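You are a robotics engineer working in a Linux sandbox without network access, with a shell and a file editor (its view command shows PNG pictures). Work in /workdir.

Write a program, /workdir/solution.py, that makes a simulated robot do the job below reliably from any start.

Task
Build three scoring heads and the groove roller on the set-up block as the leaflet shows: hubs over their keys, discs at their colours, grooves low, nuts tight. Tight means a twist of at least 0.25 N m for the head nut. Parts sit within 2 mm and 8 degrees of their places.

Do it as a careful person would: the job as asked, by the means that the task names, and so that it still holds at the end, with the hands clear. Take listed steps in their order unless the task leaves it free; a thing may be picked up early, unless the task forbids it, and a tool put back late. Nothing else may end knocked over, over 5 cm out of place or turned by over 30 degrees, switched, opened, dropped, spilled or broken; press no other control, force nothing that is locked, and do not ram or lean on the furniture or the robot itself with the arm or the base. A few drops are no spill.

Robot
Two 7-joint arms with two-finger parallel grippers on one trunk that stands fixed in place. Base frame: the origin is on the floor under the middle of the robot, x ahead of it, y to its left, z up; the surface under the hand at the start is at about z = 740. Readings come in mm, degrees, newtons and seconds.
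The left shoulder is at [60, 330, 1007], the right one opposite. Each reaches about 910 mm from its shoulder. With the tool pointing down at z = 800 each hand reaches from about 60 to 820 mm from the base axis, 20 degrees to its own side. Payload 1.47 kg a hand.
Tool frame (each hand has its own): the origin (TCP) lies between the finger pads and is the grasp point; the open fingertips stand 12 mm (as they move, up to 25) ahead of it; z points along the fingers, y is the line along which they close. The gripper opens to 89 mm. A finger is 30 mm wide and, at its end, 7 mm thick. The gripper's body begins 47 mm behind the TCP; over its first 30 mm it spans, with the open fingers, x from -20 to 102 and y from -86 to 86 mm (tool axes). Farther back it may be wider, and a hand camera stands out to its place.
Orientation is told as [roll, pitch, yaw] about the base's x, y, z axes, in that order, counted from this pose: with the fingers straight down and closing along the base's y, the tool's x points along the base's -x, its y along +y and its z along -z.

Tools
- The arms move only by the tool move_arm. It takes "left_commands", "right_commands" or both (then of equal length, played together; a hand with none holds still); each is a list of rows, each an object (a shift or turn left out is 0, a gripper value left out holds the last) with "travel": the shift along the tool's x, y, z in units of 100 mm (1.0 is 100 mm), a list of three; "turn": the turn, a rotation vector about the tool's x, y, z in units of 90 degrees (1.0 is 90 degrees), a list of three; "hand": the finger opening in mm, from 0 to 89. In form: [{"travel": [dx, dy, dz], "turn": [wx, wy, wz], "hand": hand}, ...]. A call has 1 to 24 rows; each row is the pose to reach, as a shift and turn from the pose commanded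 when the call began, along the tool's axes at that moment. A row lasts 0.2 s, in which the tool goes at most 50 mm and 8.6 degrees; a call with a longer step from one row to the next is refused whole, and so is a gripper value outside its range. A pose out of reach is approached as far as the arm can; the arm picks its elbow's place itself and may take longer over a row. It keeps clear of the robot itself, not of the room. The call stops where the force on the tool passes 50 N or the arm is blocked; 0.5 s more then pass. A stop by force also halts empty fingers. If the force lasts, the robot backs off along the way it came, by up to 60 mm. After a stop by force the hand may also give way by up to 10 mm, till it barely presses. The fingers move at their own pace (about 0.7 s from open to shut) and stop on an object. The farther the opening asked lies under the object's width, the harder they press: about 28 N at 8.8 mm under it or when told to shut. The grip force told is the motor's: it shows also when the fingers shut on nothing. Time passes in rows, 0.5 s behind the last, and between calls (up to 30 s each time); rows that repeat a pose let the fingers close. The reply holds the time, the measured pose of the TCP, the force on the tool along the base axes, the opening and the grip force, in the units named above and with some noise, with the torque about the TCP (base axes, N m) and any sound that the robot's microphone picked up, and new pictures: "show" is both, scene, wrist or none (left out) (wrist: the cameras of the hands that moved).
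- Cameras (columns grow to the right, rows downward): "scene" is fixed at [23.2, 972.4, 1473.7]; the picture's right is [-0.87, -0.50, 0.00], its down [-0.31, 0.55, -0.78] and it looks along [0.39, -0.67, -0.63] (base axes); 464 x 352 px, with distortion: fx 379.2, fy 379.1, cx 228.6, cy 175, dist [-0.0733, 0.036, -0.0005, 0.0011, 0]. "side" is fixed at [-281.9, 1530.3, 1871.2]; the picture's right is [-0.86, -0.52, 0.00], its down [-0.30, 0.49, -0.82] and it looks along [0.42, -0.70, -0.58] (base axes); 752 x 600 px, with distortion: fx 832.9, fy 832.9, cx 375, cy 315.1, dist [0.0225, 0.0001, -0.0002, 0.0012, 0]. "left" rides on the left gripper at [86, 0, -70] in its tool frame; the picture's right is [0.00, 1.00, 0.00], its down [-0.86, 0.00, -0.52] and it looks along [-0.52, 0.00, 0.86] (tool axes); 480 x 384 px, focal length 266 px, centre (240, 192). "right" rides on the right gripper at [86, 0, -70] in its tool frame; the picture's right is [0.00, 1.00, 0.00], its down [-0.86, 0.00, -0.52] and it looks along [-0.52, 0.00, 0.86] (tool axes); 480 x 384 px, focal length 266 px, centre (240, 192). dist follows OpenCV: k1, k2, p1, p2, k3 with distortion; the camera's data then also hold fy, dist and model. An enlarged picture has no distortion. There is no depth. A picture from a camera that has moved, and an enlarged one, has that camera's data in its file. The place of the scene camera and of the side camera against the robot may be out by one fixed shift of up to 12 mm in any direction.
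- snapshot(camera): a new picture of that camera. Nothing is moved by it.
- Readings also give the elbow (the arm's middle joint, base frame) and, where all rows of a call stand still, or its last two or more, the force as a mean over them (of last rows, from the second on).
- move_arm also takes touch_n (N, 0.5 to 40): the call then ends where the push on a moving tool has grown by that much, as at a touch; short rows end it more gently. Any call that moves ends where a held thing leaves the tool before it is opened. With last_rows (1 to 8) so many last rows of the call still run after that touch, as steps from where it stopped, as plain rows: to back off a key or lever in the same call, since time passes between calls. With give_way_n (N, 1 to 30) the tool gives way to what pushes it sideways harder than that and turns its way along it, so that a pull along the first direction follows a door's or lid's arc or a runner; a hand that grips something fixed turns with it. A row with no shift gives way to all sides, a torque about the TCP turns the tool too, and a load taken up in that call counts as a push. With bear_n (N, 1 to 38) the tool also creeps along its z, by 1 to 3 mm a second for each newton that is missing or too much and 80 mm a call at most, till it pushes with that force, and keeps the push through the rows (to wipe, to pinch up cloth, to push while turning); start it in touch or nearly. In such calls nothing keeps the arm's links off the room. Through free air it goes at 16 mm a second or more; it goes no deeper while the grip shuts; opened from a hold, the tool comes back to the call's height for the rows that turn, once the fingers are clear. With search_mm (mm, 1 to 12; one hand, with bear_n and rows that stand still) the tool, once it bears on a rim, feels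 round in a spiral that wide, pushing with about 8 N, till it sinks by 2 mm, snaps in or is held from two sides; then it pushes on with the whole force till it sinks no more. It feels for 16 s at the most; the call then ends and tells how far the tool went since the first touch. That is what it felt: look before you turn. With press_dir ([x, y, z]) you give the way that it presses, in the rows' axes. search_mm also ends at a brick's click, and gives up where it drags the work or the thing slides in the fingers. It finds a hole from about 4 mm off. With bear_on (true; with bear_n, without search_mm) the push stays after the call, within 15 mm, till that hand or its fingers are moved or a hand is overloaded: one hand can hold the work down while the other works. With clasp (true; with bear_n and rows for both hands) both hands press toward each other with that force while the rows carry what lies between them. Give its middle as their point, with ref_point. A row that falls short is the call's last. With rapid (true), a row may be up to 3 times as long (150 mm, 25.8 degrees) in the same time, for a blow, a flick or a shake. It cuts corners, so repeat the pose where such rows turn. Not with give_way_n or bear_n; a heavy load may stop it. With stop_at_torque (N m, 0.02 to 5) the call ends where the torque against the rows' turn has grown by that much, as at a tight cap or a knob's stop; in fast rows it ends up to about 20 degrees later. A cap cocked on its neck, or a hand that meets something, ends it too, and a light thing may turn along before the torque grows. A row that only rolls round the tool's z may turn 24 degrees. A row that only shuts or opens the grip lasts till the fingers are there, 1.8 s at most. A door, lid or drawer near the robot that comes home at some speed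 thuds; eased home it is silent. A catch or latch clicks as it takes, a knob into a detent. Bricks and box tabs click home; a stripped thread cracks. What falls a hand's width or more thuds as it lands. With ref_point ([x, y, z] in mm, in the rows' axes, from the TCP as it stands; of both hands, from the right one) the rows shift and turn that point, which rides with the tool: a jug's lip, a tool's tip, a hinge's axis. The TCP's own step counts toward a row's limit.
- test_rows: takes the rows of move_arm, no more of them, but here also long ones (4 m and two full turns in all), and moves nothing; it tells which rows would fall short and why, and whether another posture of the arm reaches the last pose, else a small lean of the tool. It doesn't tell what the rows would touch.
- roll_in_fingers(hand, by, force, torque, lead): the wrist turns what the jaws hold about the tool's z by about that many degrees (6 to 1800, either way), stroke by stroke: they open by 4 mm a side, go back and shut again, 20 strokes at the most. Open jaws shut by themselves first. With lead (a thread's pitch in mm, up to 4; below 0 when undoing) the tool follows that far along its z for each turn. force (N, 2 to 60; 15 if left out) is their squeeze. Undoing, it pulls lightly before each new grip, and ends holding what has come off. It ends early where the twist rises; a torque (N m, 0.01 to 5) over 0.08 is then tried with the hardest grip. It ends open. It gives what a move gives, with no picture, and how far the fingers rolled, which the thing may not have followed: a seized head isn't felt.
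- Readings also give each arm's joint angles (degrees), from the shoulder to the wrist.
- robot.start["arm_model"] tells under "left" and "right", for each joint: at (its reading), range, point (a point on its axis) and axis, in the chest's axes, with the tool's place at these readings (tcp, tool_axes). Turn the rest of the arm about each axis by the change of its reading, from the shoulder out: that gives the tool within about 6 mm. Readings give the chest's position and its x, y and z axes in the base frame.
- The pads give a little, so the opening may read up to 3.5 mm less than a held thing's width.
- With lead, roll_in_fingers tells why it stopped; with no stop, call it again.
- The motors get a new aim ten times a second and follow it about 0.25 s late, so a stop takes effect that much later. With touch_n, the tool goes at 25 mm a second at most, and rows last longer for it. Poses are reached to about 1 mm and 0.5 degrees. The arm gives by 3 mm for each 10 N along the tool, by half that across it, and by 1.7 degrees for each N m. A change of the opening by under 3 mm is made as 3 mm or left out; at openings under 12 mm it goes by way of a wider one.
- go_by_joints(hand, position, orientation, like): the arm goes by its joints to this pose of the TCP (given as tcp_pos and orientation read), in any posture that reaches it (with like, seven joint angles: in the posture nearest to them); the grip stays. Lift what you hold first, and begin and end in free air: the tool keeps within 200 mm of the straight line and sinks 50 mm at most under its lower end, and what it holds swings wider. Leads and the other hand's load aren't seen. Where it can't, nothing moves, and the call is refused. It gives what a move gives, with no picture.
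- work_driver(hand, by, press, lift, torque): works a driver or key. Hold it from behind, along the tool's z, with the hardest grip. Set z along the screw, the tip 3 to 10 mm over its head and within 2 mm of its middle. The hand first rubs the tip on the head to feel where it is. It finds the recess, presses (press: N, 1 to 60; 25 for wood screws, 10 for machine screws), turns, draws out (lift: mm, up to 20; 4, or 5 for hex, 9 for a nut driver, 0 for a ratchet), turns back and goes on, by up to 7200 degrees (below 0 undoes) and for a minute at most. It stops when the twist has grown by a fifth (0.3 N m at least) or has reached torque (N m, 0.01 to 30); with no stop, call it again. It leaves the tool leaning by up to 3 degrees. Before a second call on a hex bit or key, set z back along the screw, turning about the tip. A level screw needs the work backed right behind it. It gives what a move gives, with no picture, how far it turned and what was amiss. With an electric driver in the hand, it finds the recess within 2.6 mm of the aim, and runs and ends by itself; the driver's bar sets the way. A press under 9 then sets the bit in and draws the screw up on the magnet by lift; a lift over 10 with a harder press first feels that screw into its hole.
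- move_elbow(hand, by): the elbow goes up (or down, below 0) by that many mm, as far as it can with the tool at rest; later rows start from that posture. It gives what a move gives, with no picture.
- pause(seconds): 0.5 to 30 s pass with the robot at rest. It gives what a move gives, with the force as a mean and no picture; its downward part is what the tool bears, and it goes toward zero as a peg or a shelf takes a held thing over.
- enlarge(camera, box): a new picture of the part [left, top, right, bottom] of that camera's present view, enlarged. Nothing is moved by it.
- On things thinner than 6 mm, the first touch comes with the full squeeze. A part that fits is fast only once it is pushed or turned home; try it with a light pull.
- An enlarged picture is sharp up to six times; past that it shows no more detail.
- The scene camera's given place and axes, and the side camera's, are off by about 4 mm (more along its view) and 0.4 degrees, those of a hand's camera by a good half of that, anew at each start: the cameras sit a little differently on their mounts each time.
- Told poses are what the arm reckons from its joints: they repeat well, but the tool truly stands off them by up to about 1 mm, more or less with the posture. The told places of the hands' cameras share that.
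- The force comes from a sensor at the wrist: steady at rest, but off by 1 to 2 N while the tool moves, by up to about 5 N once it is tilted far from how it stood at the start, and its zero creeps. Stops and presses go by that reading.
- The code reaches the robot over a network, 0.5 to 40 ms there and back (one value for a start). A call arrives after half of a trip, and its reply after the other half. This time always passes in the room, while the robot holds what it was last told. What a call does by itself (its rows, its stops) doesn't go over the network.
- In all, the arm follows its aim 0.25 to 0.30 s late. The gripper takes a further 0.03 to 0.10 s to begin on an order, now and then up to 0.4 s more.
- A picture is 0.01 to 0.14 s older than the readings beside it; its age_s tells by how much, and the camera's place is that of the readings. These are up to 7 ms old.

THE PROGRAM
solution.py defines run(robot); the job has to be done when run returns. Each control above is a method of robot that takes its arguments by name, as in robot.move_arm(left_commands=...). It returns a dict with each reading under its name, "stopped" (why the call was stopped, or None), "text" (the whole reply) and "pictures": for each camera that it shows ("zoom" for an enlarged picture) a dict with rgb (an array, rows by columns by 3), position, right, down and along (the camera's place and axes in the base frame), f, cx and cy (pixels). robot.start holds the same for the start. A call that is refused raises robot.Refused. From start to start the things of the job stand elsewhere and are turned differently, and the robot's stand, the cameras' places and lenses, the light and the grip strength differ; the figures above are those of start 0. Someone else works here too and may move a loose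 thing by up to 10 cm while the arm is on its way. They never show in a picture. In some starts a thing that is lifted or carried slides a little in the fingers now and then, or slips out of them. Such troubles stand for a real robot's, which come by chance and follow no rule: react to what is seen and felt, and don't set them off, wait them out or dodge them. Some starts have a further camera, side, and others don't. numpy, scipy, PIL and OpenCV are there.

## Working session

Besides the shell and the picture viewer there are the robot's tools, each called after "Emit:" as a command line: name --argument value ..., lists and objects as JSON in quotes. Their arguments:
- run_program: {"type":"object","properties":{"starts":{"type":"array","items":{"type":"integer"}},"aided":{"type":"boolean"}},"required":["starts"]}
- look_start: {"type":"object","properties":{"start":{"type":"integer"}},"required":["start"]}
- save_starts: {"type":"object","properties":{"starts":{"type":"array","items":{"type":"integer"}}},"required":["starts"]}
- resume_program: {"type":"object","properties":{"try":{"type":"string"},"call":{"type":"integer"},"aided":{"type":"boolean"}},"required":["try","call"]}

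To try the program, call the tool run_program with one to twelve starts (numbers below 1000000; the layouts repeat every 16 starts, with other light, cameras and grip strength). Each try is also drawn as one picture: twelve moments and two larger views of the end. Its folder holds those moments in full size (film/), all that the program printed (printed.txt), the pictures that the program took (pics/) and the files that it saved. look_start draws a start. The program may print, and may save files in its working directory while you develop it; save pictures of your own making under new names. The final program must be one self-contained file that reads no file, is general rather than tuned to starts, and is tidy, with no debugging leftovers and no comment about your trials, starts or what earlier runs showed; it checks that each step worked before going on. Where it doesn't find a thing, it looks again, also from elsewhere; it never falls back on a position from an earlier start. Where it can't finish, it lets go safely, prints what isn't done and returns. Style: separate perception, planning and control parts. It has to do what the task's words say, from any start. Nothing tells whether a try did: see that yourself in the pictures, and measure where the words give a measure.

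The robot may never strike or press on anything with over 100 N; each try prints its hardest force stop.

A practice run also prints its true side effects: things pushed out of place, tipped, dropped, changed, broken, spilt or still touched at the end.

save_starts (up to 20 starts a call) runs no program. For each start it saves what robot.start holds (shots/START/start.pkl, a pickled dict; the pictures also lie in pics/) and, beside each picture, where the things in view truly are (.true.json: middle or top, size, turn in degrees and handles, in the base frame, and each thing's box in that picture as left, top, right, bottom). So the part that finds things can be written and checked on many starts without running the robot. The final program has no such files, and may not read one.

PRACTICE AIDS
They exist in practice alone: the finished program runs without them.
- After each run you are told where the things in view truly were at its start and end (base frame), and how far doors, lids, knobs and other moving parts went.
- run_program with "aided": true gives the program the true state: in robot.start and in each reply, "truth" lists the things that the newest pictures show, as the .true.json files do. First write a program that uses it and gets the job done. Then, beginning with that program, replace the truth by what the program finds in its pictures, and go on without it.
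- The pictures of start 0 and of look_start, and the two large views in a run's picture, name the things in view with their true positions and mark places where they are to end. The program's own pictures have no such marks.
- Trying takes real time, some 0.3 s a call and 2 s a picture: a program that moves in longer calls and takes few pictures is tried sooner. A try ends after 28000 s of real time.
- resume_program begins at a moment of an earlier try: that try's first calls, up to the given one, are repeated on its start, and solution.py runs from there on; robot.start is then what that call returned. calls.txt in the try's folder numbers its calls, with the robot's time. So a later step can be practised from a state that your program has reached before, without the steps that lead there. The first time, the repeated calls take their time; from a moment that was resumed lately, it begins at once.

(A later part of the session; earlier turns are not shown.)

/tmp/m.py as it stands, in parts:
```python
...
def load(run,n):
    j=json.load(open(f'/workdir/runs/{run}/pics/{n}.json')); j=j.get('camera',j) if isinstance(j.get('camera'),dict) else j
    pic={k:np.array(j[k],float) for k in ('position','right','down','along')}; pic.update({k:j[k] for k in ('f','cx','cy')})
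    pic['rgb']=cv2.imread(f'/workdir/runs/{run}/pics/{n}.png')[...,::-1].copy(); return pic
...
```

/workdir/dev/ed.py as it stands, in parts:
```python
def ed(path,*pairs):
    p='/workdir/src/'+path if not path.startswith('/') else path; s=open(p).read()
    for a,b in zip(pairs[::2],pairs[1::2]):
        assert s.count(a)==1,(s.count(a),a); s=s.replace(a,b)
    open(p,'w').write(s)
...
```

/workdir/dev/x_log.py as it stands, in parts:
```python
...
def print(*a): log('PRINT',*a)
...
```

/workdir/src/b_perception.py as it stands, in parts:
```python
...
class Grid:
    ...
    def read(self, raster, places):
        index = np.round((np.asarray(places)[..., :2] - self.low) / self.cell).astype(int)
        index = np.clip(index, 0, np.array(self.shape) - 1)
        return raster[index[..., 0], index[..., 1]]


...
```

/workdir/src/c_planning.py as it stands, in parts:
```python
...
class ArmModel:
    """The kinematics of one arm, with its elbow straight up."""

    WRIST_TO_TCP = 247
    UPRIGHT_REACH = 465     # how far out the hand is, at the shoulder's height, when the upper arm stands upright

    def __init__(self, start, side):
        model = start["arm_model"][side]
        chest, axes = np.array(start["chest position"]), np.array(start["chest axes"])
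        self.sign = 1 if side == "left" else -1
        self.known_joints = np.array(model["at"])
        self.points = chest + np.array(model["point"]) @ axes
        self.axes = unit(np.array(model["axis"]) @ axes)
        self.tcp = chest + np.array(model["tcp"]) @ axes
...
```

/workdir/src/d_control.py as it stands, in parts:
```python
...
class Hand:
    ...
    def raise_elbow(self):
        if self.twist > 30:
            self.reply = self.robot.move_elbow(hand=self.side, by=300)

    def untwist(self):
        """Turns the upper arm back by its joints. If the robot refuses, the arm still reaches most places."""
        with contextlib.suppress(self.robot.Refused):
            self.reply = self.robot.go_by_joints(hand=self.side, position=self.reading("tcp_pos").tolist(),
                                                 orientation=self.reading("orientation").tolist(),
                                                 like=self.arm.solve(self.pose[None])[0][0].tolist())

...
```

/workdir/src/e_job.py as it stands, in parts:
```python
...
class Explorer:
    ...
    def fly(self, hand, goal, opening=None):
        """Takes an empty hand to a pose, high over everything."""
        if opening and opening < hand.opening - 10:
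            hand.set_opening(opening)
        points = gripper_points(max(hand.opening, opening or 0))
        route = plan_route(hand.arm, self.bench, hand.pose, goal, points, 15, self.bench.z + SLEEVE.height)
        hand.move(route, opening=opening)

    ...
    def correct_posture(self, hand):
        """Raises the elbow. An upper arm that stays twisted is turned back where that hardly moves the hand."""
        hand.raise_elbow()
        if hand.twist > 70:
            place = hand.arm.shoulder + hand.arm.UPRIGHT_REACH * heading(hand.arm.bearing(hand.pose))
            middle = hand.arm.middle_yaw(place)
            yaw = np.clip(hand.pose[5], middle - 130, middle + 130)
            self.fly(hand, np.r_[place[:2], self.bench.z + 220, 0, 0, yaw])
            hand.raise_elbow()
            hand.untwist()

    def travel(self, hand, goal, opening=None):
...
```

```bash
cd /workdir && python3 - <<'E'
exec(open('dev/ed.py').read())
ed('c_planning.py',"""    UPRIGHT_REACH = 465     # how far out the hand is, at the shoulder's height, when the upper arm stands upright
""","""    EASY_REACH = 540        # here the upper arm leans out a little, off the upright at which the shoulder is singular
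""")
ed('e_job.py',"hand.arm.UPRIGHT_REACH","hand.arm.EASY_REACH")
ed('e_job.py',"""            self.fly(hand, np.r_[place[:2], self.bench.z + 220, 0, 0, yaw])
            hand.raise_elbow()
            hand.untwist()
""","""            self.fly(hand, np.r_[place[:2], self.bench.z + 220, 0, 0, yaw])
            hand.untwist()
""")
E
grep -n "_REACH" src/*.py; awk 'length>120{print FILENAME": "FNR}' src/*.py
for r in runs/038*; do echo == $r; grep -n -E "UNTWIST|  after|MOVEFAIL|ROUTEFAIL|PRINT|SLIP" $r/log.txt | cut -c1-170 | head -30; done
python3 - <<'E'
import pickle,glob,numpy as np
for r in sorted(glob.glob('runs/038*')):
    d=pickle.load(open(r+'/moves.pkl','rb'))
    for side in ('left','right'):
        J=np.array([m['j1'] for m in d['moves'] if m['side']==side])
        if len(J): print(r,side,len(J),'j1',np.round([J[:,0].min(),J[:,0].max()]),'j2',np.round([J[:,1].min(),J[:,1].max()]),'j3',np.round([J[:,2].min(),J[:,2].max()]),(np.abs(J[:,2])>70).sum())
E
```

```text
src/c_planning.py:177:    EASY_REACH = 540        # here the upper arm leans out a little, off the upright at which the shoulder is singular
src/e_job.py:38:            place = hand.arm.shoulder + hand.arm.EASY_REACH * heading(hand.arm.bearing(hand.pose))
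== runs/038_start301
3:   4    8.2 UNTWIST left [524.2 300.8 959.5 0.2 0.1 46.2] [93.6 -7.1 -87.5 118.2 -8.1 62.5 -124.0]
4:   5   10.7   after [524.7 300.9 959.2 0.1 0.2 46.2] [19.3 -0.2 -15.7 118.4 0.0 61.9 -130.2]
74:  81  102.2  PRINT Hub for the yellow peg: the hub is not where it should be
675: 617 1311.0 PRINT All parts are fitted.
== runs/038_start311
717: 679 1421.0 PRINT All parts are fitted.
== runs/038_start407
345: 317  470.7   SLIP [545.5 289.7 790.8] [336.2 -561.1 961.3]
347: 317  470.7   MOVEFAIL left from [513.4 377.9 781.2 0.0 0.3 30.9] j [11.7 16.7 -17.4 131.2 9.2 33.5 -161.9] to [596.4 164.5 807.7 0.0 0.3 7.8] got [545.5 289.7 790.8 
349: 317  470.7  PRINT Washer for the yellow peg: stopped in row 11 (left hand): the held thing left the tool; the commanded pose is now the measured one
436: 402  608.3    UNTWIST right [432.3 -50.8 959.3 -0.1 -0.3 -273.2] [-68.9 1.7 106.2 118.9 -1.7 61.3 131.3]
437: 403  611.3      after [432.7 -51.0 958.8 0.3 0.0 -273.2] [-56.4 0.2 93.2 118.3 0.1 61.9 129.9]
441: 408  618.7    UNTWIST right [518.9 -253.8 959.3 0.0 -0.2 -300.4] [-133.3 0.6 142.8 118.8 -0.2 61.5 130.0]
442: 409  622.2      after [518.5 -253.7 958.9 0.0 -0.2 -300.4] [-133.0 0.6 142.5 118.9 -0.2 61.4 130.0]
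506: 464  826.2    UNTWIST right [417.3 -628.3 959.8 0.0 0.1 -89.8] [-130.1 8.6 93.1 118.4 -9.6 62.5 -122.7]
507: 465  828.8      after [417.6 -628.7 960.0 -0.1 0.1 -89.7] [-60.7 -0.1 20.9 118.3 0.0 62.0 -130.2]
511: 471  841.2    UNTWIST right [431.8 -50.8 959.1 -0.2 -0.1 -273.4] [-82.1 1.0 119.4 118.9 -1.1 61.4 131.2]
512: 472  844.3      after [432.1 -51.2 959.1 -0.2 -0.1 -273.4] [-115.8 0.5 152.8 118.9 -0.4 61.4 130.5]
516: 477  851.2    UNTWIST right [518.9 -252.7 958.8 0.0 0.2 -300.7] [-131.4 0.2 141.1 118.5 -0.3 61.8 130.5]
517: 478  854.8      after [518.9 -252.8 958.7 0.0 0.2 -300.7] [-131.3 0.2 140.9 118.5 -0.3 61.8 130.5]
581: 535 1059.4    UNTWIST right [417.0 -628.7 959.8 -0.2 -0.1 -89.6] [-144.3 1.0 104.8 118.4 -1.2 61.9 -129.3]
582: 536 1062.4      after [417.3 -628.9 959.6 -0.3 0.1 -89.7] [-128.3 -0.1 88.4 118.2 -0.1 62.1 -130.2]
586: 542 1073.4    UNTWIST right [445.8 -69.5 958.7 0.2 -0.2 -256.6] [-82.1 0.4 116.2 118.5 -0.1 61.7 110.7]
587: 543 1076.6      after [445.6 -68.8 959.1 0.3 -0.1 -256.5] [-58.8 1.1 93.1 118.3 -1.0 62.0 111.3]
620: 576 1127.6  PRINT Nut for the blue peg: the nut is not where it should be
676: 625 1324.5  PRINT Sleeve for the tall peg: the sleeve does not go on the tall peg
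690: 632 1341.2   PRINT While putting a part aside: the sleeve is not where it should be
707: 647 1366.9  PRINT Sleeve for the tall peg: the sleeve is not where it should be
724: 660 1391.6  PRINT Sleeve for the tall peg: the sleeve is not where it should be
736: 669 1411.6  PRINT Sleeve for the tall peg: the sleeve is not where it should be
753: 682 1436.2  PRINT Sleeve for the tall peg: the sleeve is not where it should be
850: 764 1590.5    SLIP [333.7 558.9 960.6] [740.3 -217.9 805.1]
852: 764 1590.5    MOVEFAIL right from [886.8 -244.8 776.8 -0.1 38.0 -159.2] j [9.8 72.5 -10.1 48.9 39.9 25.9 -42.1] to [531.6 -106.3 784.0 0.0 38.0 -195.1] got [740.3 -2
855: 764 1590.5  PRINT Collar for the tall peg: stopped in row 14 (right hand): the held thing left the tool; the commanded pose is now the measured one
917: 813 1668.0 PRINT All parts are fitted.
== runs/038_start411
354: 322  479.2  PRINT Washer for the blue peg: the washer is not where it should be
548: 505 1109.0 PRINT All parts are fitted.
== runs/038_start422
115: 112  153.7  PRINT Hub for the red peg: the hub is not in the left hand
322: 288  414.7   SLIP [573.7 328.1 792.2] [337.0 -562.2 959.3]
324: 288  414.7   MOVEFAIL left from [497.3 499.7 781.8 -0.1 0.1 46.3] j [-20.9 17.6 -0.3 128.6 0.4 33.8 -155.3] to [548.7 119.8 808.4 0.0 0.1 1.7] got [573.7 328.1 792.2
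326: 288  414.7  PRINT Washer for the red peg: stopped in row 20 (left hand): the held thing left the tool; the commanded pose is now the measured one
346: 303  434.4  PRINT Washer for the red peg: the washer is not in the left hand
367: 318  454.5  PRINT Washer for the red peg: the washer is not in the left hand
388: 333  474.2  PRINT Washer for the red peg: the washer is not in the left hand
408: 348  493.5  PRINT Washer for the red peg: the washer is not in the left hand
428: 364  513.4  PRINT Washer for the red peg: the washer is not in the left hand
444: 378  531.4  PRINT Washer for the red peg: the fingers met something beside the washer
507: 435  618.8   SLIP [481.3 162.8 793.7] [336.9 -562.2 959.3]
509: 435  618.8   MOVEFAIL left from [532.6 -91.6 789.4 0.3 0.0 103.3] j [36.8 43.5 6.4 84.2 -5.3 52.7 -32.1] to [548.2 213.5 816.9 0.0 0.0 101.6] got [481.3 162.8 793.7 
511: 435  618.8  PRINT Nut for the yellow peg: stopped in row 15 (left hand): the held thing left the tool; the commanded pose is now the measured one
628: 550 1035.9   SLIP [452.9 -100.1 772.5] [334.8 -560.5 960.5]
630: 550 1035.9   MOVEFAIL left from [452.3 -137.6 772.4 -0.1 0.1 84.9] j [36.2 42.0 17.0 92.1 -15.2 48.1 -35.9] to [548.2 26.4 815.6 0.0 0.1 83.1] got [452.9 -100.1 772.
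632: 550 1035.9  PRINT Nut for the blue peg: stopped in row 6 (left hand): the held thing left the tool; the commanded pose is now the measured one
654: 571 1079.5   SLIP [497.7 -3.0 812.3] [337.1 -561.8 958.4]
656: 571 1079.5   MOVEFAIL left from [448.2 -107.8 773.1 -0.1 0.0 81.6] j [38.5 36.8 11.4 99.7 -9.8 44.4 -43.7] to [548.1 25.9 815.2 0.0 0.0 83.1] got [497.7 -3.0 812.3 0
658: 571 1079.5  PRINT Nut for the blue peg: stopped in row 17 (left hand): the held thing left the tool; the commanded pose is now the measured one
758: 660 1348.6    UNTWIST right [489.1 -151.1 959.4 0.2 0.0 -287.3] [-130.6 0.3 153.3 118.5 -0.1 61.9 129.9]
759: 661 1352.3      after [489.1 -151.2 959.6 0.2 0.0 -287.3] [-130.3 0.3 152.9 118.5 -0.1 61.9 130.0]
833: 730 1460.1 PRINT All parts are fitted.
== runs/038_start428
645: 586 1258.3 PRINT All parts are fitted.
runs/038_start301 left 189 j1 [-45.  94.] j2 [-22.  64.] j3 [-88.  40.] 1
runs/038_start301 right 41 j1 [-10.  79.] j2 [-46.  73.] j3 [-59.  19.] 0
runs/038_start311 left 197 j1 [-51.  56.] j2 [-26.  64.] j3 [-38.  56.] 0
runs/038_start311 right 62 j1 [-10. 110.] j2 [-50.  82.] j3 [-153.   24.] 1
runs/038_start407 left 220 j1 [-41.  56.] j2 [-28.  61.] j3 [-40.  53.] 0
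runs/038_start407 right 72 j1 [-144.   36.] j2 [-73.  71.] j3 [-42. 152.] 24
runs/038_start411 left 184 j1 [-39.  49.] j2 [-21.  72.] j3 [-14.  40.] 0
runs/038_start411 right 5 j1 [-20.  22.] j2 [-32.  33.] j3 [-48.  21.] 0
runs/038_start422 left 236 j1 [-26.  57.] j2 [-24.  59.] j3 [-36.  38.] 0
runs/038_start422 right 39 j1 [-141.   40.] j2 [-61.  70.] j3 [-60. 153.] 8
runs/038_start428 left 170 j1 [-38.  66.] j2 [-22.  73.] j3 [-33.  43.] 0
runs/038_start428 right 40 j1 [-19.  40.] j2 [-45.  64.] j3 [-58.  20.] 0
```

```bash
cd /workdir && sed -n 318,470p runs/038_start422/log.txt | cut -c1-230
```

```text
 285  407.2   note  washer[497.8 499.5 760.5] V101 fit[497.4 499.1 760.8] lean0.0 q0.70 = None 
 286  408.9   set_opening left 54.50 = None pose[497.7 499.8 773.8 -0.1 0.1 46.3] F[-0.600 0.000 0.300] M0.01 open64.0
 287  409.8   lower left -8 4 20 = 0.00 pose[497.3 499.7 781.8 -0.1 0.1 46.3] F[-0.3 -0.3 -1.1] M0.01 open64.0
 287  409.8  >slide_on  left red-peg 1.70
 288  414.7   SLIP [573.7 328.1 792.2] [337.0 -562.2 959.3]
 288  414.7     ~move_arm  stopped in row 20 (left hand): the held thing left the tool; the commanded pose is now the measured one
 288  414.7   MOVEFAIL left from [497.3 499.7 781.8 -0.1 0.1 46.3] j [-20.9 17.6 -0.3 128.6 0.4 33.8 -155.3] to [548.7 119.8 808.4 0.0 0.1 1.7] got [573.7 328.1 792.2 0.1 0.0 28.0] j [-5.3 23.0 5.7 118.1 -3.7 39.2 -149.2] model [2
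 288  414.7   !slide_on  Setback('stopped in row 20 (left hand): the held thing left the tool; the commanded pose is now the measured one')
 288  414.7  PRINT Washer for the red peg: stopped in row 20 (left hand): the held thing left the tool; the commanded pose is now the measured one
 288  414.7  >recover  left
 289  416.0  >recover  right
 289  416.0  >search  washer [573.3 327.9 778.8]
 290  418.5   >look_for_fallen  left washer [573.3 327.9 752.2]
 292  418.5    note  washer[560.9 352.4 753.1] V103 fit[560.9 352.4 753.1] ax[-0.001 0.001 1.000] lean0.1 q0.98 = None 
 294  425.4    fit_leaning washer V104 [560.9 352.4 753.1] [-0.001 0.001 1.000] 6 = fit[560.9 352.8 752.8] ax[-0.001 0.001 1.000] lean0.1 q0.86 
 294  425.4  plan_carry  washer[560.9 352.4 753.1] ([548.2 119.7 773.2]) (0, -8, -15, 8) red-peg = carry c1.4 washer[560.9 352.4 753.1] hold[12.9 0.0 13.7] ax[-0.139 0.000 -0.990] yaw23 -> [548.2 119.7 773.2] yaw2 
 294  425.4  >pick  left carry c1.4 washer[560.9 352.4 753.1] hold[12.9 0.0 13.7] ax[-0.139 0.000 -0.990] yaw23 -> [548.2 119.7 773.2] yaw2
 295  427.1   set_opening left 76.50 = None pose[554.9 349.8 826.2 0.2 0.2 27.5] F[-0.100 0.100 -0.100] M0.01 open76.9
 297  428.9   fit_leaning washer V105 [560.9 352.4 753.1] [-0.001 0.001 1.000] 12 = fit[561.0 352.7 753.0] ax[-0.001 0.001 1.000] lean0.1 q0.86 
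 297  428.9   note  washer[560.9 352.4 753.1] V105 fit[561.0 352.7 753.0] ax[-0.001 0.001 1.000] lean0.1 q0.86 = None 
 298  428.9   check_others  left () = () 
 299  430.2   settle left [571.1 356.9 787.4 -0.1 -8.0 22.6] = None miss[0.147 0.026 0.294 -0.097 -0.073 0.125]
 300  431.9   lower left 16.85 3 4 = 1.95 pose[571.7 356.6 772.8 -0.4 -8.2 22.6] F[-1.9 -0.5 3.1] M-0.05 open77.1
 301  431.9   fit_leaning washer V107 [561.0 352.7 753.0] [-0.001 0.001 1.000] 4 = fit[561.0 352.9 752.5] ax[-0.001 0.001 1.000] lean0.1 q0.71 
 301  431.9   note  washer[561.0 352.7 753.0] V107 fit[561.0 352.9 752.5] ax[-0.001 0.001 1.000] lean0.1 q0.71 = None 
 302  433.4   set_opening left 54.50 = None pose[575.1 357.2 777.1 -0.4 -8.8 22.6] F[1.6 0.2 8.3] M0.07 open55.2
 303  434.4   lower left -8 4 20 = -6.50 pose[571.4 356.6 778.6 0.0 -8.1 22.4] F[-0.200 0.400 0.000] M0.00 open54.5
 303  434.4   !pick  Setback('the washer is not in the left hand')
 303  434.4  PRINT Washer for the red peg: the washer is not in the left hand
 303  434.4  >recover  left
 304  435.9  >recover  right
 304  435.9  >search  washer [560.9 352.3 758.4]
 305  438.4   >look_for_fallen  left washer [560.9 352.3 752.2]
 307  438.4    note  washer[559.7 364.0 753.2] V109 fit[559.7 364.0 753.2] ax[-0.000 0.001 1.000] lean0.1 q0.98 = None 
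 309  445.1    fit_leaning washer V110 [559.7 364.0 753.2] [-0.000 0.001 1.000] 6 = fit[559.7 364.0 752.9] ax[-0.000 0.001 1.000] lean0.1 q0.86 
 309  445.1  plan_carry  washer[559.7 364.0 753.2] ([548.2 119.7 773.2]) (0, -8, -15, 8) red-peg = carry c1.4 washer[559.7 364.0 753.2] hold[12.9 0.0 13.7] ax[-0.139 0.000 -0.990] yaw24 -> [548.2 119.7 773.2] yaw2 
 309  445.1  >pick  left carry c1.4 washer[559.7 364.0 753.2] hold[12.9 0.0 13.7] ax[-0.139 0.000 -0.990] yaw24 -> [548.2 119.7 773.2] yaw2
 310  446.9   set_opening left 76.50 = None pose[554.5 360.3 825.3 -0.1 0.0 33.7] F[-0.400 0.000 0.100] M0.01 open76.9
 312  448.6   fit_leaning washer V111 [559.7 364.0 753.2] [-0.000 0.001 1.000] 12 = fit[559.8 364.0 752.8] ax[-0.000 0.001 1.000] lean0.1 q0.85 
 312  448.6   note  washer[559.7 364.0 753.2] V111 fit[559.8 364.0 752.8] ax[-0.000 0.001 1.000] lean0.1 q0.85 = None 
 313  448.6   check_others  left () = () 
 314  450.0   settle left [569.7 368.4 787.2 -0.1 -8.0 23.9] = None miss[-0.606 -0.335 0.638 -0.121 -0.015 -0.007]
 315  452.1     ~move_arm  stopped in row 6 (left hand): TOUCH, as far along as the tool got
 315  452.1   lower left 17.18 3 4 = 2.48 pose[569.4 368.0 773.1 -0.3 -8.0 23.9] F[-1.2 0.6 1.4] M-0.01 open76.9
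 316  452.1   fit_leaning washer V113 [559.8 364.0 752.8] [-0.000 0.001 1.000] 4 = fit[559.9 364.1 752.7] ax[-0.000 0.001 1.000] lean0.1 q0.71 
 316  452.1   note  washer[559.8 364.0 752.8] V113 fit[559.9 364.1 752.7] ax[-0.000 0.001 1.000] lean0.1 q0.71 = None 
 317  453.5   set_opening left 54.50 = None pose[570.9 366.2 777.2 -0.6 -8.4 23.8] F[-1.8 -2.7 7.8] M-0.08 open54.7
 318  454.5   lower left -8 4 20 = -4.70 pose[569.5 368.5 780.5 -0.1 -8.1 24.1] F[-0.300 0.000 -0.100] M0.00 open54.0
 318  454.5   !pick  Setback('the washer is not in the left hand')
 318  454.5  PRINT Washer for the red peg: the washer is not in the left hand
 318  454.5  >recover  left
 319  455.9  >recover  right
 319  455.9  >search  washer [560.2 364.3 760.1]
 320  458.3   >look_for_fallen  left washer [560.2 364.3 752.2]
 322  458.3    note  washer[558.7 366.1 753.4] V115 fit[558.7 366.1 753.4] ax[-0.001 0.001 1.000] lean0.1 q0.97 = None 
 324  464.9    fit_leaning washer V116 [558.7 366.1 753.4] [-0.001 0.001 1.000] 6 = fit[558.7 366.3 753.3] ax[-0.001 0.001 1.000] lean0.1 q0.88 
 324  464.9  plan_carry  washer[558.7 366.1 753.4] ([548.2 119.7 773.2]) (0, -8, -15, 8) red-peg = carry c1.4 washer[558.7 366.1 753.4] hold[12.9 0.0 13.7] ax[-0.139 0.000 -0.990] yaw24 -> [548.2 119.7 773.2] yaw2 
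 324  464.9  >pick  left carry c1.4 washer[558.7 366.1 753.4] hold[12.9 0.0 13.7] ax[-0.139 0.000 -0.990] yaw24 -> [548.2 119.7 773.2] yaw2
 325  466.6   set_opening left 76.50 = None pose[552.5 362.5 826.4 0.0 -0.1 34.2] F[-0.500 -0.200 0.100] M0.00 open76.9
 327  468.3   fit_leaning washer V117 [558.7 366.1 753.4] [-0.001 0.001 1.000] 12 = fit[558.7 366.3 753.0] ax[-0.001 0.001 1.000] lean0.1 q0.87 
 327  468.3   note  washer[558.7 366.1 753.4] V117 fit[558.7 366.3 753.0] ax[-0.001 0.001 1.000] lean0.1 q0.87 = None 
 328  468.3   check_others  left () = () 
 329  469.7   settle left [568.6 370.7 787.4 -0.1 -8.0 24.2] = None miss[-0.528 -0.331 0.069 0.287 0.119 0.044]
 330  471.6     ~move_arm  stopped in row 6 (left hand): TOUCH, as far along as the tool got
 330  471.6   lower left 16.62 3 4 = 2.32 pose[568.5 370.4 773.2 0.1 -7.9 24.2] F[-0.400 0.000 0.500] M0.00 open76.9
 331  471.6   fit_leaning washer V119 [558.7 366.3 753.0] [-0.001 0.001 1.000] 4 = fit[558.6 366.5 752.7] ax[-0.001 0.001 1.000] lean0.1 q0.71 
 331  471.6   note  washer[558.7 366.3 753.0] V119 fit[558.6 366.5 752.7] ax[-0.001 0.001 1.000] lean0.1 q0.71 = None 
 332  473.3   set_opening left 54.50 = None pose[569.8 369.5 777.1 0.0 -8.0 24.2] F[-0.9 -1.0 6.3] M-0.01 open54.5
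 333  474.2   lower left -8 4 20 = -3.70 pose[568.2 370.9 781.4 0.1 -7.9 24.2] F[-0.400 -0.300 -0.100] M0.01 open54.0
 333  474.2   !pick  Setback('the washer is not in the left hand')
 333  474.2  PRINT Washer for the red peg: the washer is not in the left hand
 333  474.2  >recover  left
 334  475.6  >recover  right
 334  475.6  >search  washer [558.5 366.6 760.9]
 335  478.0   >look_for_fallen  left washer [558.5 366.6 752.2]
 337  478.0    note  washer[558.4 367.3 753.3] V121 fit[558.4 367.3 753.3] ax[-0.001 0.001 1.000] lean0.1 q0.97 = None 
 339  484.4    fit_leaning washer V122 [558.4 367.3 753.3] [-0.001 0.001 1.000] 6 = fit[558.4 367.3 753.0] ax[-0.001 0.001 1.000] lean0.1 q0.86 
 339  484.4  plan_carry  washer[558.4 367.3 753.3] ([548.2 119.7 773.2]) (0, -8, -15, 8) red-peg = carry c1.4 washer[558.4 367.3 753.3] hold[12.9 0.0 13.7] ax[-0.139 0.000 -0.990] yaw24 -> [548.2 119.7 773.2] yaw2 
 339  484.4  >pick  left carry c1.4 washer[558.4 367.3 753.3] hold[12.9 0.0 13.7] ax[-0.139 0.000 -0.990] yaw24 -> [548.2 119.7 773.2] yaw2
 340  486.1   set_opening left 76.50 = None pose[552.9 364.0 825.5 0.0 -0.1 34.1] F[-0.300 -0.300 0.500] M0.00 open76.9
 342  487.9   fit_leaning washer V123 [558.4 367.3 753.3] [-0.001 0.001 1.000] 12 = fit[558.5 367.2 752.8] ax[-0.001 0.001 1.000] lean0.1 q0.86 
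 342  487.9   note  washer[558.4 367.3 753.3] V123 fit[558.5 367.2 752.8] ax[-0.001 0.001 1.000] lean0.1 q0.86 = None 
 343  487.9   check_others  left () = () 
 344  489.2   settle left [568.4 371.7 787.3 -0.1 -8.0 24.3] = None miss[0.446 0.409 -0.653 0.110 -0.160 0.107]
 345  490.9   lower left 15.91 3 4 = 2.01 pose[569.3 372.1 772.7 -0.2 -8.3 24.3] F[-1.8 -0.2 3.0] M-0.05 open77.1
 346  490.9   fit_leaning washer V125 [558.5 367.2 752.8] [-0.001 0.001 1.000] 4 = fit[558.3 367.4 752.6] ax[-0.001 0.001 1.000] lean0.1 q0.70 
 346  490.9   note  washer[558.5 367.2 752.8] V125 fit[558.3 367.4 752.6] ax[-0.001 0.001 1.000] lean0.1 q0.70 = None 
 347  492.6   set_opening left 54.50 = None pose[571.3 370.9 776.7 -0.5 -8.5 24.3] F[-0.8 -0.8 9.5] M-0.01 open55.2
 348  493.5   lower left -8 4 20 = -5.50 pose[568.6 371.9 779.2 -0.2 -8.3 24.3] F[-0.200 -0.200 -0.300] M0.01 open54.5
 348  493.5   !pick  Setback('the washer is not in the left hand')
 348  493.5  PRINT Washer for the red peg: the washer is not in the left hand
 348  493.5  >recover  left
 349  495.1  >recover  right
 349  495.1  >search  washer [557.8 366.9 759.1]
 350  497.9   >look_for_fallen  left washer [557.8 366.9 752.2]
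 352  497.9    note  washer[559.0 366.5 753.3] V127 fit[559.0 366.5 753.3] ax[-0.001 0.002 1.000] lean0.1 q0.97 = None 
 354  503.4    fit_leaning washer V128 [559.0 366.5 753.3] [-0.001 0.002 1.000] 6 = fit[558.8 366.6 753.0] ax[-0.001 0.002 1.000] lean0.1 q0.87 
 354  503.4  plan_carry  washer[559.0 366.5 753.3] ([548.2 119.7 773.2]) (0, -8, -15, 8) red-peg = carry c1.4 washer[559.0 366.5 753.3] hold[12.9 0.0 13.7] ax[-0.139 0.000 -0.990] yaw24 -> [548.2 119.7 773.2] yaw2 
 354  503.4  >pick  left carry c1.4 washer[559.0 366.5 753.3] hold[12.9 0.0 13.7] ax[-0.139 0.000 -0.990] yaw24 -> [548.2 119.7 773.2] yaw2
 355  505.1   set_opening left 76.50 = None pose[553.1 363.6 825.6 0.0 0.1 34.2] F[-0.600 -0.100 0.200] M0.00 open76.9
 357  506.8   fit_leaning washer V129 [559.0 366.5 753.3] [-0.001 0.002 1.000] 12 = fit[559.0 366.5 753.0] ax[-0.001 0.002 1.000] lean0.1 q0.86 
 357  506.8   note  washer[559.0 366.5 753.3] V129 fit[559.0 366.5 753.0] ax[-0.001 0.002 1.000] lean0.1 q0.86 = None 
 358  506.8   check_others  left () = () 
 360  509.1   settle left [568.9 371.0 787.4 -0.1 -8.0 24.2] = None miss[-0.431 0.082 -0.478 -0.288 0.011 -0.203]
 361  510.8   lower left 16.08 3 4 = 1.78 pose[568.9 371.1 772.6 -0.5 -8.1 23.9] F[-2.2 -0.3 2.6] M-0.06 open77.1
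 362  510.8   fit_leaning washer V131 [559.0 366.5 753.0] [-0.001 0.002 1.000] 4 = fit[559.1 366.7 752.5] ax[-0.001 0.002 1.000] lean0.1 q0.70 
 362  510.8   note  washer[559.0 366.5 753.0] V131 fit[559.1 366.7 752.5] ax[-0.001 0.002 1.000] lean0.1 q0.70 = None 
 363  512.5   set_opening left 54.50 = None pose[570.9 370.5 776.6 -0.7 -8.4 24.0] F[-0.1 -0.8 8.3] M-0.02 open54.7
 364  513.4   lower left -8 4 20 = -5.70 pose[568.9 370.8 778.9 -0.5 -8.2 24.0] F[-0.300 0.100 0.000] M0.00 open54.0
 364  513.4   !pick  Setback('the washer is not in the left hand')
 364  513.4  PRINT Washer for the red peg: the washer is not in the left hand
 364  513.4  >recover  left
 365  515.0  >recover  right
 365  515.0  >search  washer [559.2 366.3 758.8]
 366  517.3   >look_for_fallen  left washer [559.2 366.3 752.2]
 368  517.3    note  washer[561.5 361.4 753.3] V133 fit[561.5 361.4 753.3] ax[-0.001 0.002 1.000] lean0.1 q0.97 = None 
 370  523.0    fit_leaning washer V134 [561.5 361.4 753.3] [-0.001 0.002 1.000] 6 = fit[561.4 361.7 752.9] ax[-0.001 0.002 1.000] lean0.1 q0.85 
 370  523.0  plan_carry  washer[561.5 361.4 753.3] ([548.2 119.7 773.2]) (0, -8, -15, 8) red-peg = carry c1.4 washer[561.5 361.4 753.3] hold[12.9 0.0 13.7] ax[-0.139 0.000 -0.990] yaw24 -> [548.2 119.7 773.2] yaw2 
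 370  523.0  >pick  left carry c1.4 washer[561.5 361.4 753.3] hold[12.9 0.0 13.7] ax[-0.139 0.000 -0.990] yaw24 -> [548.2 119.7 773.2] yaw2
 371  524.6   set_opening left 76.50 = None pose[555.9 358.2 825.3 0.2 -0.2 33.7] F[-0.200 -0.200 0.200] M0.00 open76.9
 373  526.4   fit_leaning washer V135 [561.5 361.4 753.3] [-0.001 0.002 1.000] 12 = fit[561.6 361.5 752.7] ax[-0.001 0.002 1.000] lean0.1 q0.87 
 373  526.4   note  washer[561.5 361.4 753.3] V135 fit[561.6 361.5 752.7] ax[-0.001 0.002 1.000] lean0.1 q0.87 = None 
 374  526.4   check_others  left () = () 
 377  529.6   settle left [571.6 365.9 787.1 -0.1 -8.0 23.6] = None miss[-0.671 0.028 -0.814 -0.064 -0.083 -0.397]
 378  531.4   lower left 15.76 3 4 = 2.56 pose[571.4 365.5 773.1 -0.4 -8.2 23.2] F[-1.6 0.0 2.9] M-0.06 open77.1
 378  531.4   !pick  Setback('the fingers met something beside the washer')
 378  531.4  PRINT Washer for the red peg: the fingers met something beside the washer
 378  531.4  >recover  left
 379  532.9  >recover  right
 379  532.9  plan_carry  washer[561.6 361.5 752.7] ([548.2 119.7 773.2]) (0, -8, -15, 8) red-peg = carry c3.1 washer[561.6 361.5 752.7] hold[12.2 0.0 13.9] ax[-0.259 0.000 -0.966] yaw89 -> [548.2 119.7 773.2] yaw17 
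 379  532.9  >pick  left carry c3.1 washer[561.6 361.5 752.7] hold[12.2 0.0 13.9] ax[-0.259 0.000 -0.966] yaw89 -> [548.2 119.7 773.2] yaw17
 381  536.4   fit_leaning washer V137 [561.6 361.5 752.7] [-0.001 0.002 1.000] 12 = fit[561.8 361.1 753.0] ax[-0.001 0.002 1.000] lean0.1 q0.84 
 381  536.4   note  washer[561.6 361.5 752.7] V137 fit[561.8 361.1 753.0] ax[-0.001 0.002 1.000] lean0.1 q0.84 = None 
 382  536.4   check_others  left () = () 
 383  537.7   settle left [562.0 369.2 788.6 -0.1 -14.9 88.6] = None miss[-0.082 -0.540 0.327 -0.225 0.185 0.189]
 384  539.5   lower left 16.90 3 4 = 0.10 pose[562.0 368.9 772.1 -0.3 -14.7 88.8] F[-0.300 -0.200 0.100] M-0.02 open76.9
 385  539.5   fit_leaning washer V139 [561.8 361.1 753.0] [-0.001 0.002 1.000] 4 = fit[561.5 361.5 752.7] ax[-0.002 -0.003 1.000] lean0.2 q0.80 
 385  539.5   note  washer[561.8 361.1 753.0] V139 fit[561.5 361.5 752.7] ax[-0.002 -0.003 1.000] lean0.2 q0.80 = None 
 386  540.9   set_opening left 54.50 = None pose[561.9 368.7 773.1 -0.2 -14.6 88.8] F[-0.4 -0.6 2.4] M-0.02 open64.4
 387  541.9   lower left -8 4 20 = -1.30 pose[560.9 368.9 779.8 -0.3 -14.7 88.8] F[-0.600 -0.300 -1.000] M-0.03 open64.4
 387  541.9  >slide_on  left red-peg 16.70
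 390  550.5   fit_leaning washer V140 [547.9 120.2 795.1] [0.001 -0.002 1.000] 3 = fit[548.8 119.6 794.1] ax[0.001 -0.002 1.000] lean0.1 q0.83 
 390  550.5   fit_held washer V140 [547.9 120.2 795.1] [0.001 -0.002 1.000] = fit[548.8 119.6 794.1] ax[0.001 -0.002 1.000] lean0.1 q0.83 
 390  550.5   measure_hold  left = True hold[11.7 -0.8 18.0] ax[-0.250 -0.000 -0.968]
 394  555.0   settle left [554.5 122.4 807.9 -0.0 -14.5 16.7] = None miss[-0.124 0.162 0.401 0.100 0.003 -0.099]
 395  556.3   lower left 3.80 1 2.50 = -0.20 pose[555.1 122.1 804.3 0.2 -14.5 16.7] F[-0.600 0.100 -0.800] M-0.02 open64.4
 395  556.3  >let_go  left [548.2 119.7 773.2]
 396  557.7   set_opening left 76.50 = None pose[554.4 123.0 804.3 0.2 -14.5 16.7] F[-0.600 0.000 -0.200] M-0.01 open76.4
 398  558.9   fit_leaning washer V141 [548.2 119.7 773.2] [0.000 0.000 1.000] 4 = fit[548.2 119.9 773.1] lean0.0 q0.79 
 398  558.9   note  washer[548.2 119.7 773.2] V141 fit[548.2 119.9 773.1] lean0.0 q0.79 = None 
 398  558.9 >fit  washer blue-peg
 398  558.9  plan_carry  washer[400.2 486.2 760.5] ([548.1 25.9 773.2]) (0, -8, -15, 8) blue-peg = carry c1.1 washer[400.2 486.2 760.5] hold[0.0 0.0 13.5] ax[0.000 0.000 -1.000] yaw50 -> [548.1 25.9 773.2] yaw-7 
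 398  558.9  >pick  left carry c1.1 washer[400.2 486.2 760.5] hold[0.0 0.0 13.5] ax[0.000 0.000 -1.000] yaw50 -> [548.1 25.9 773.2] yaw-7
```

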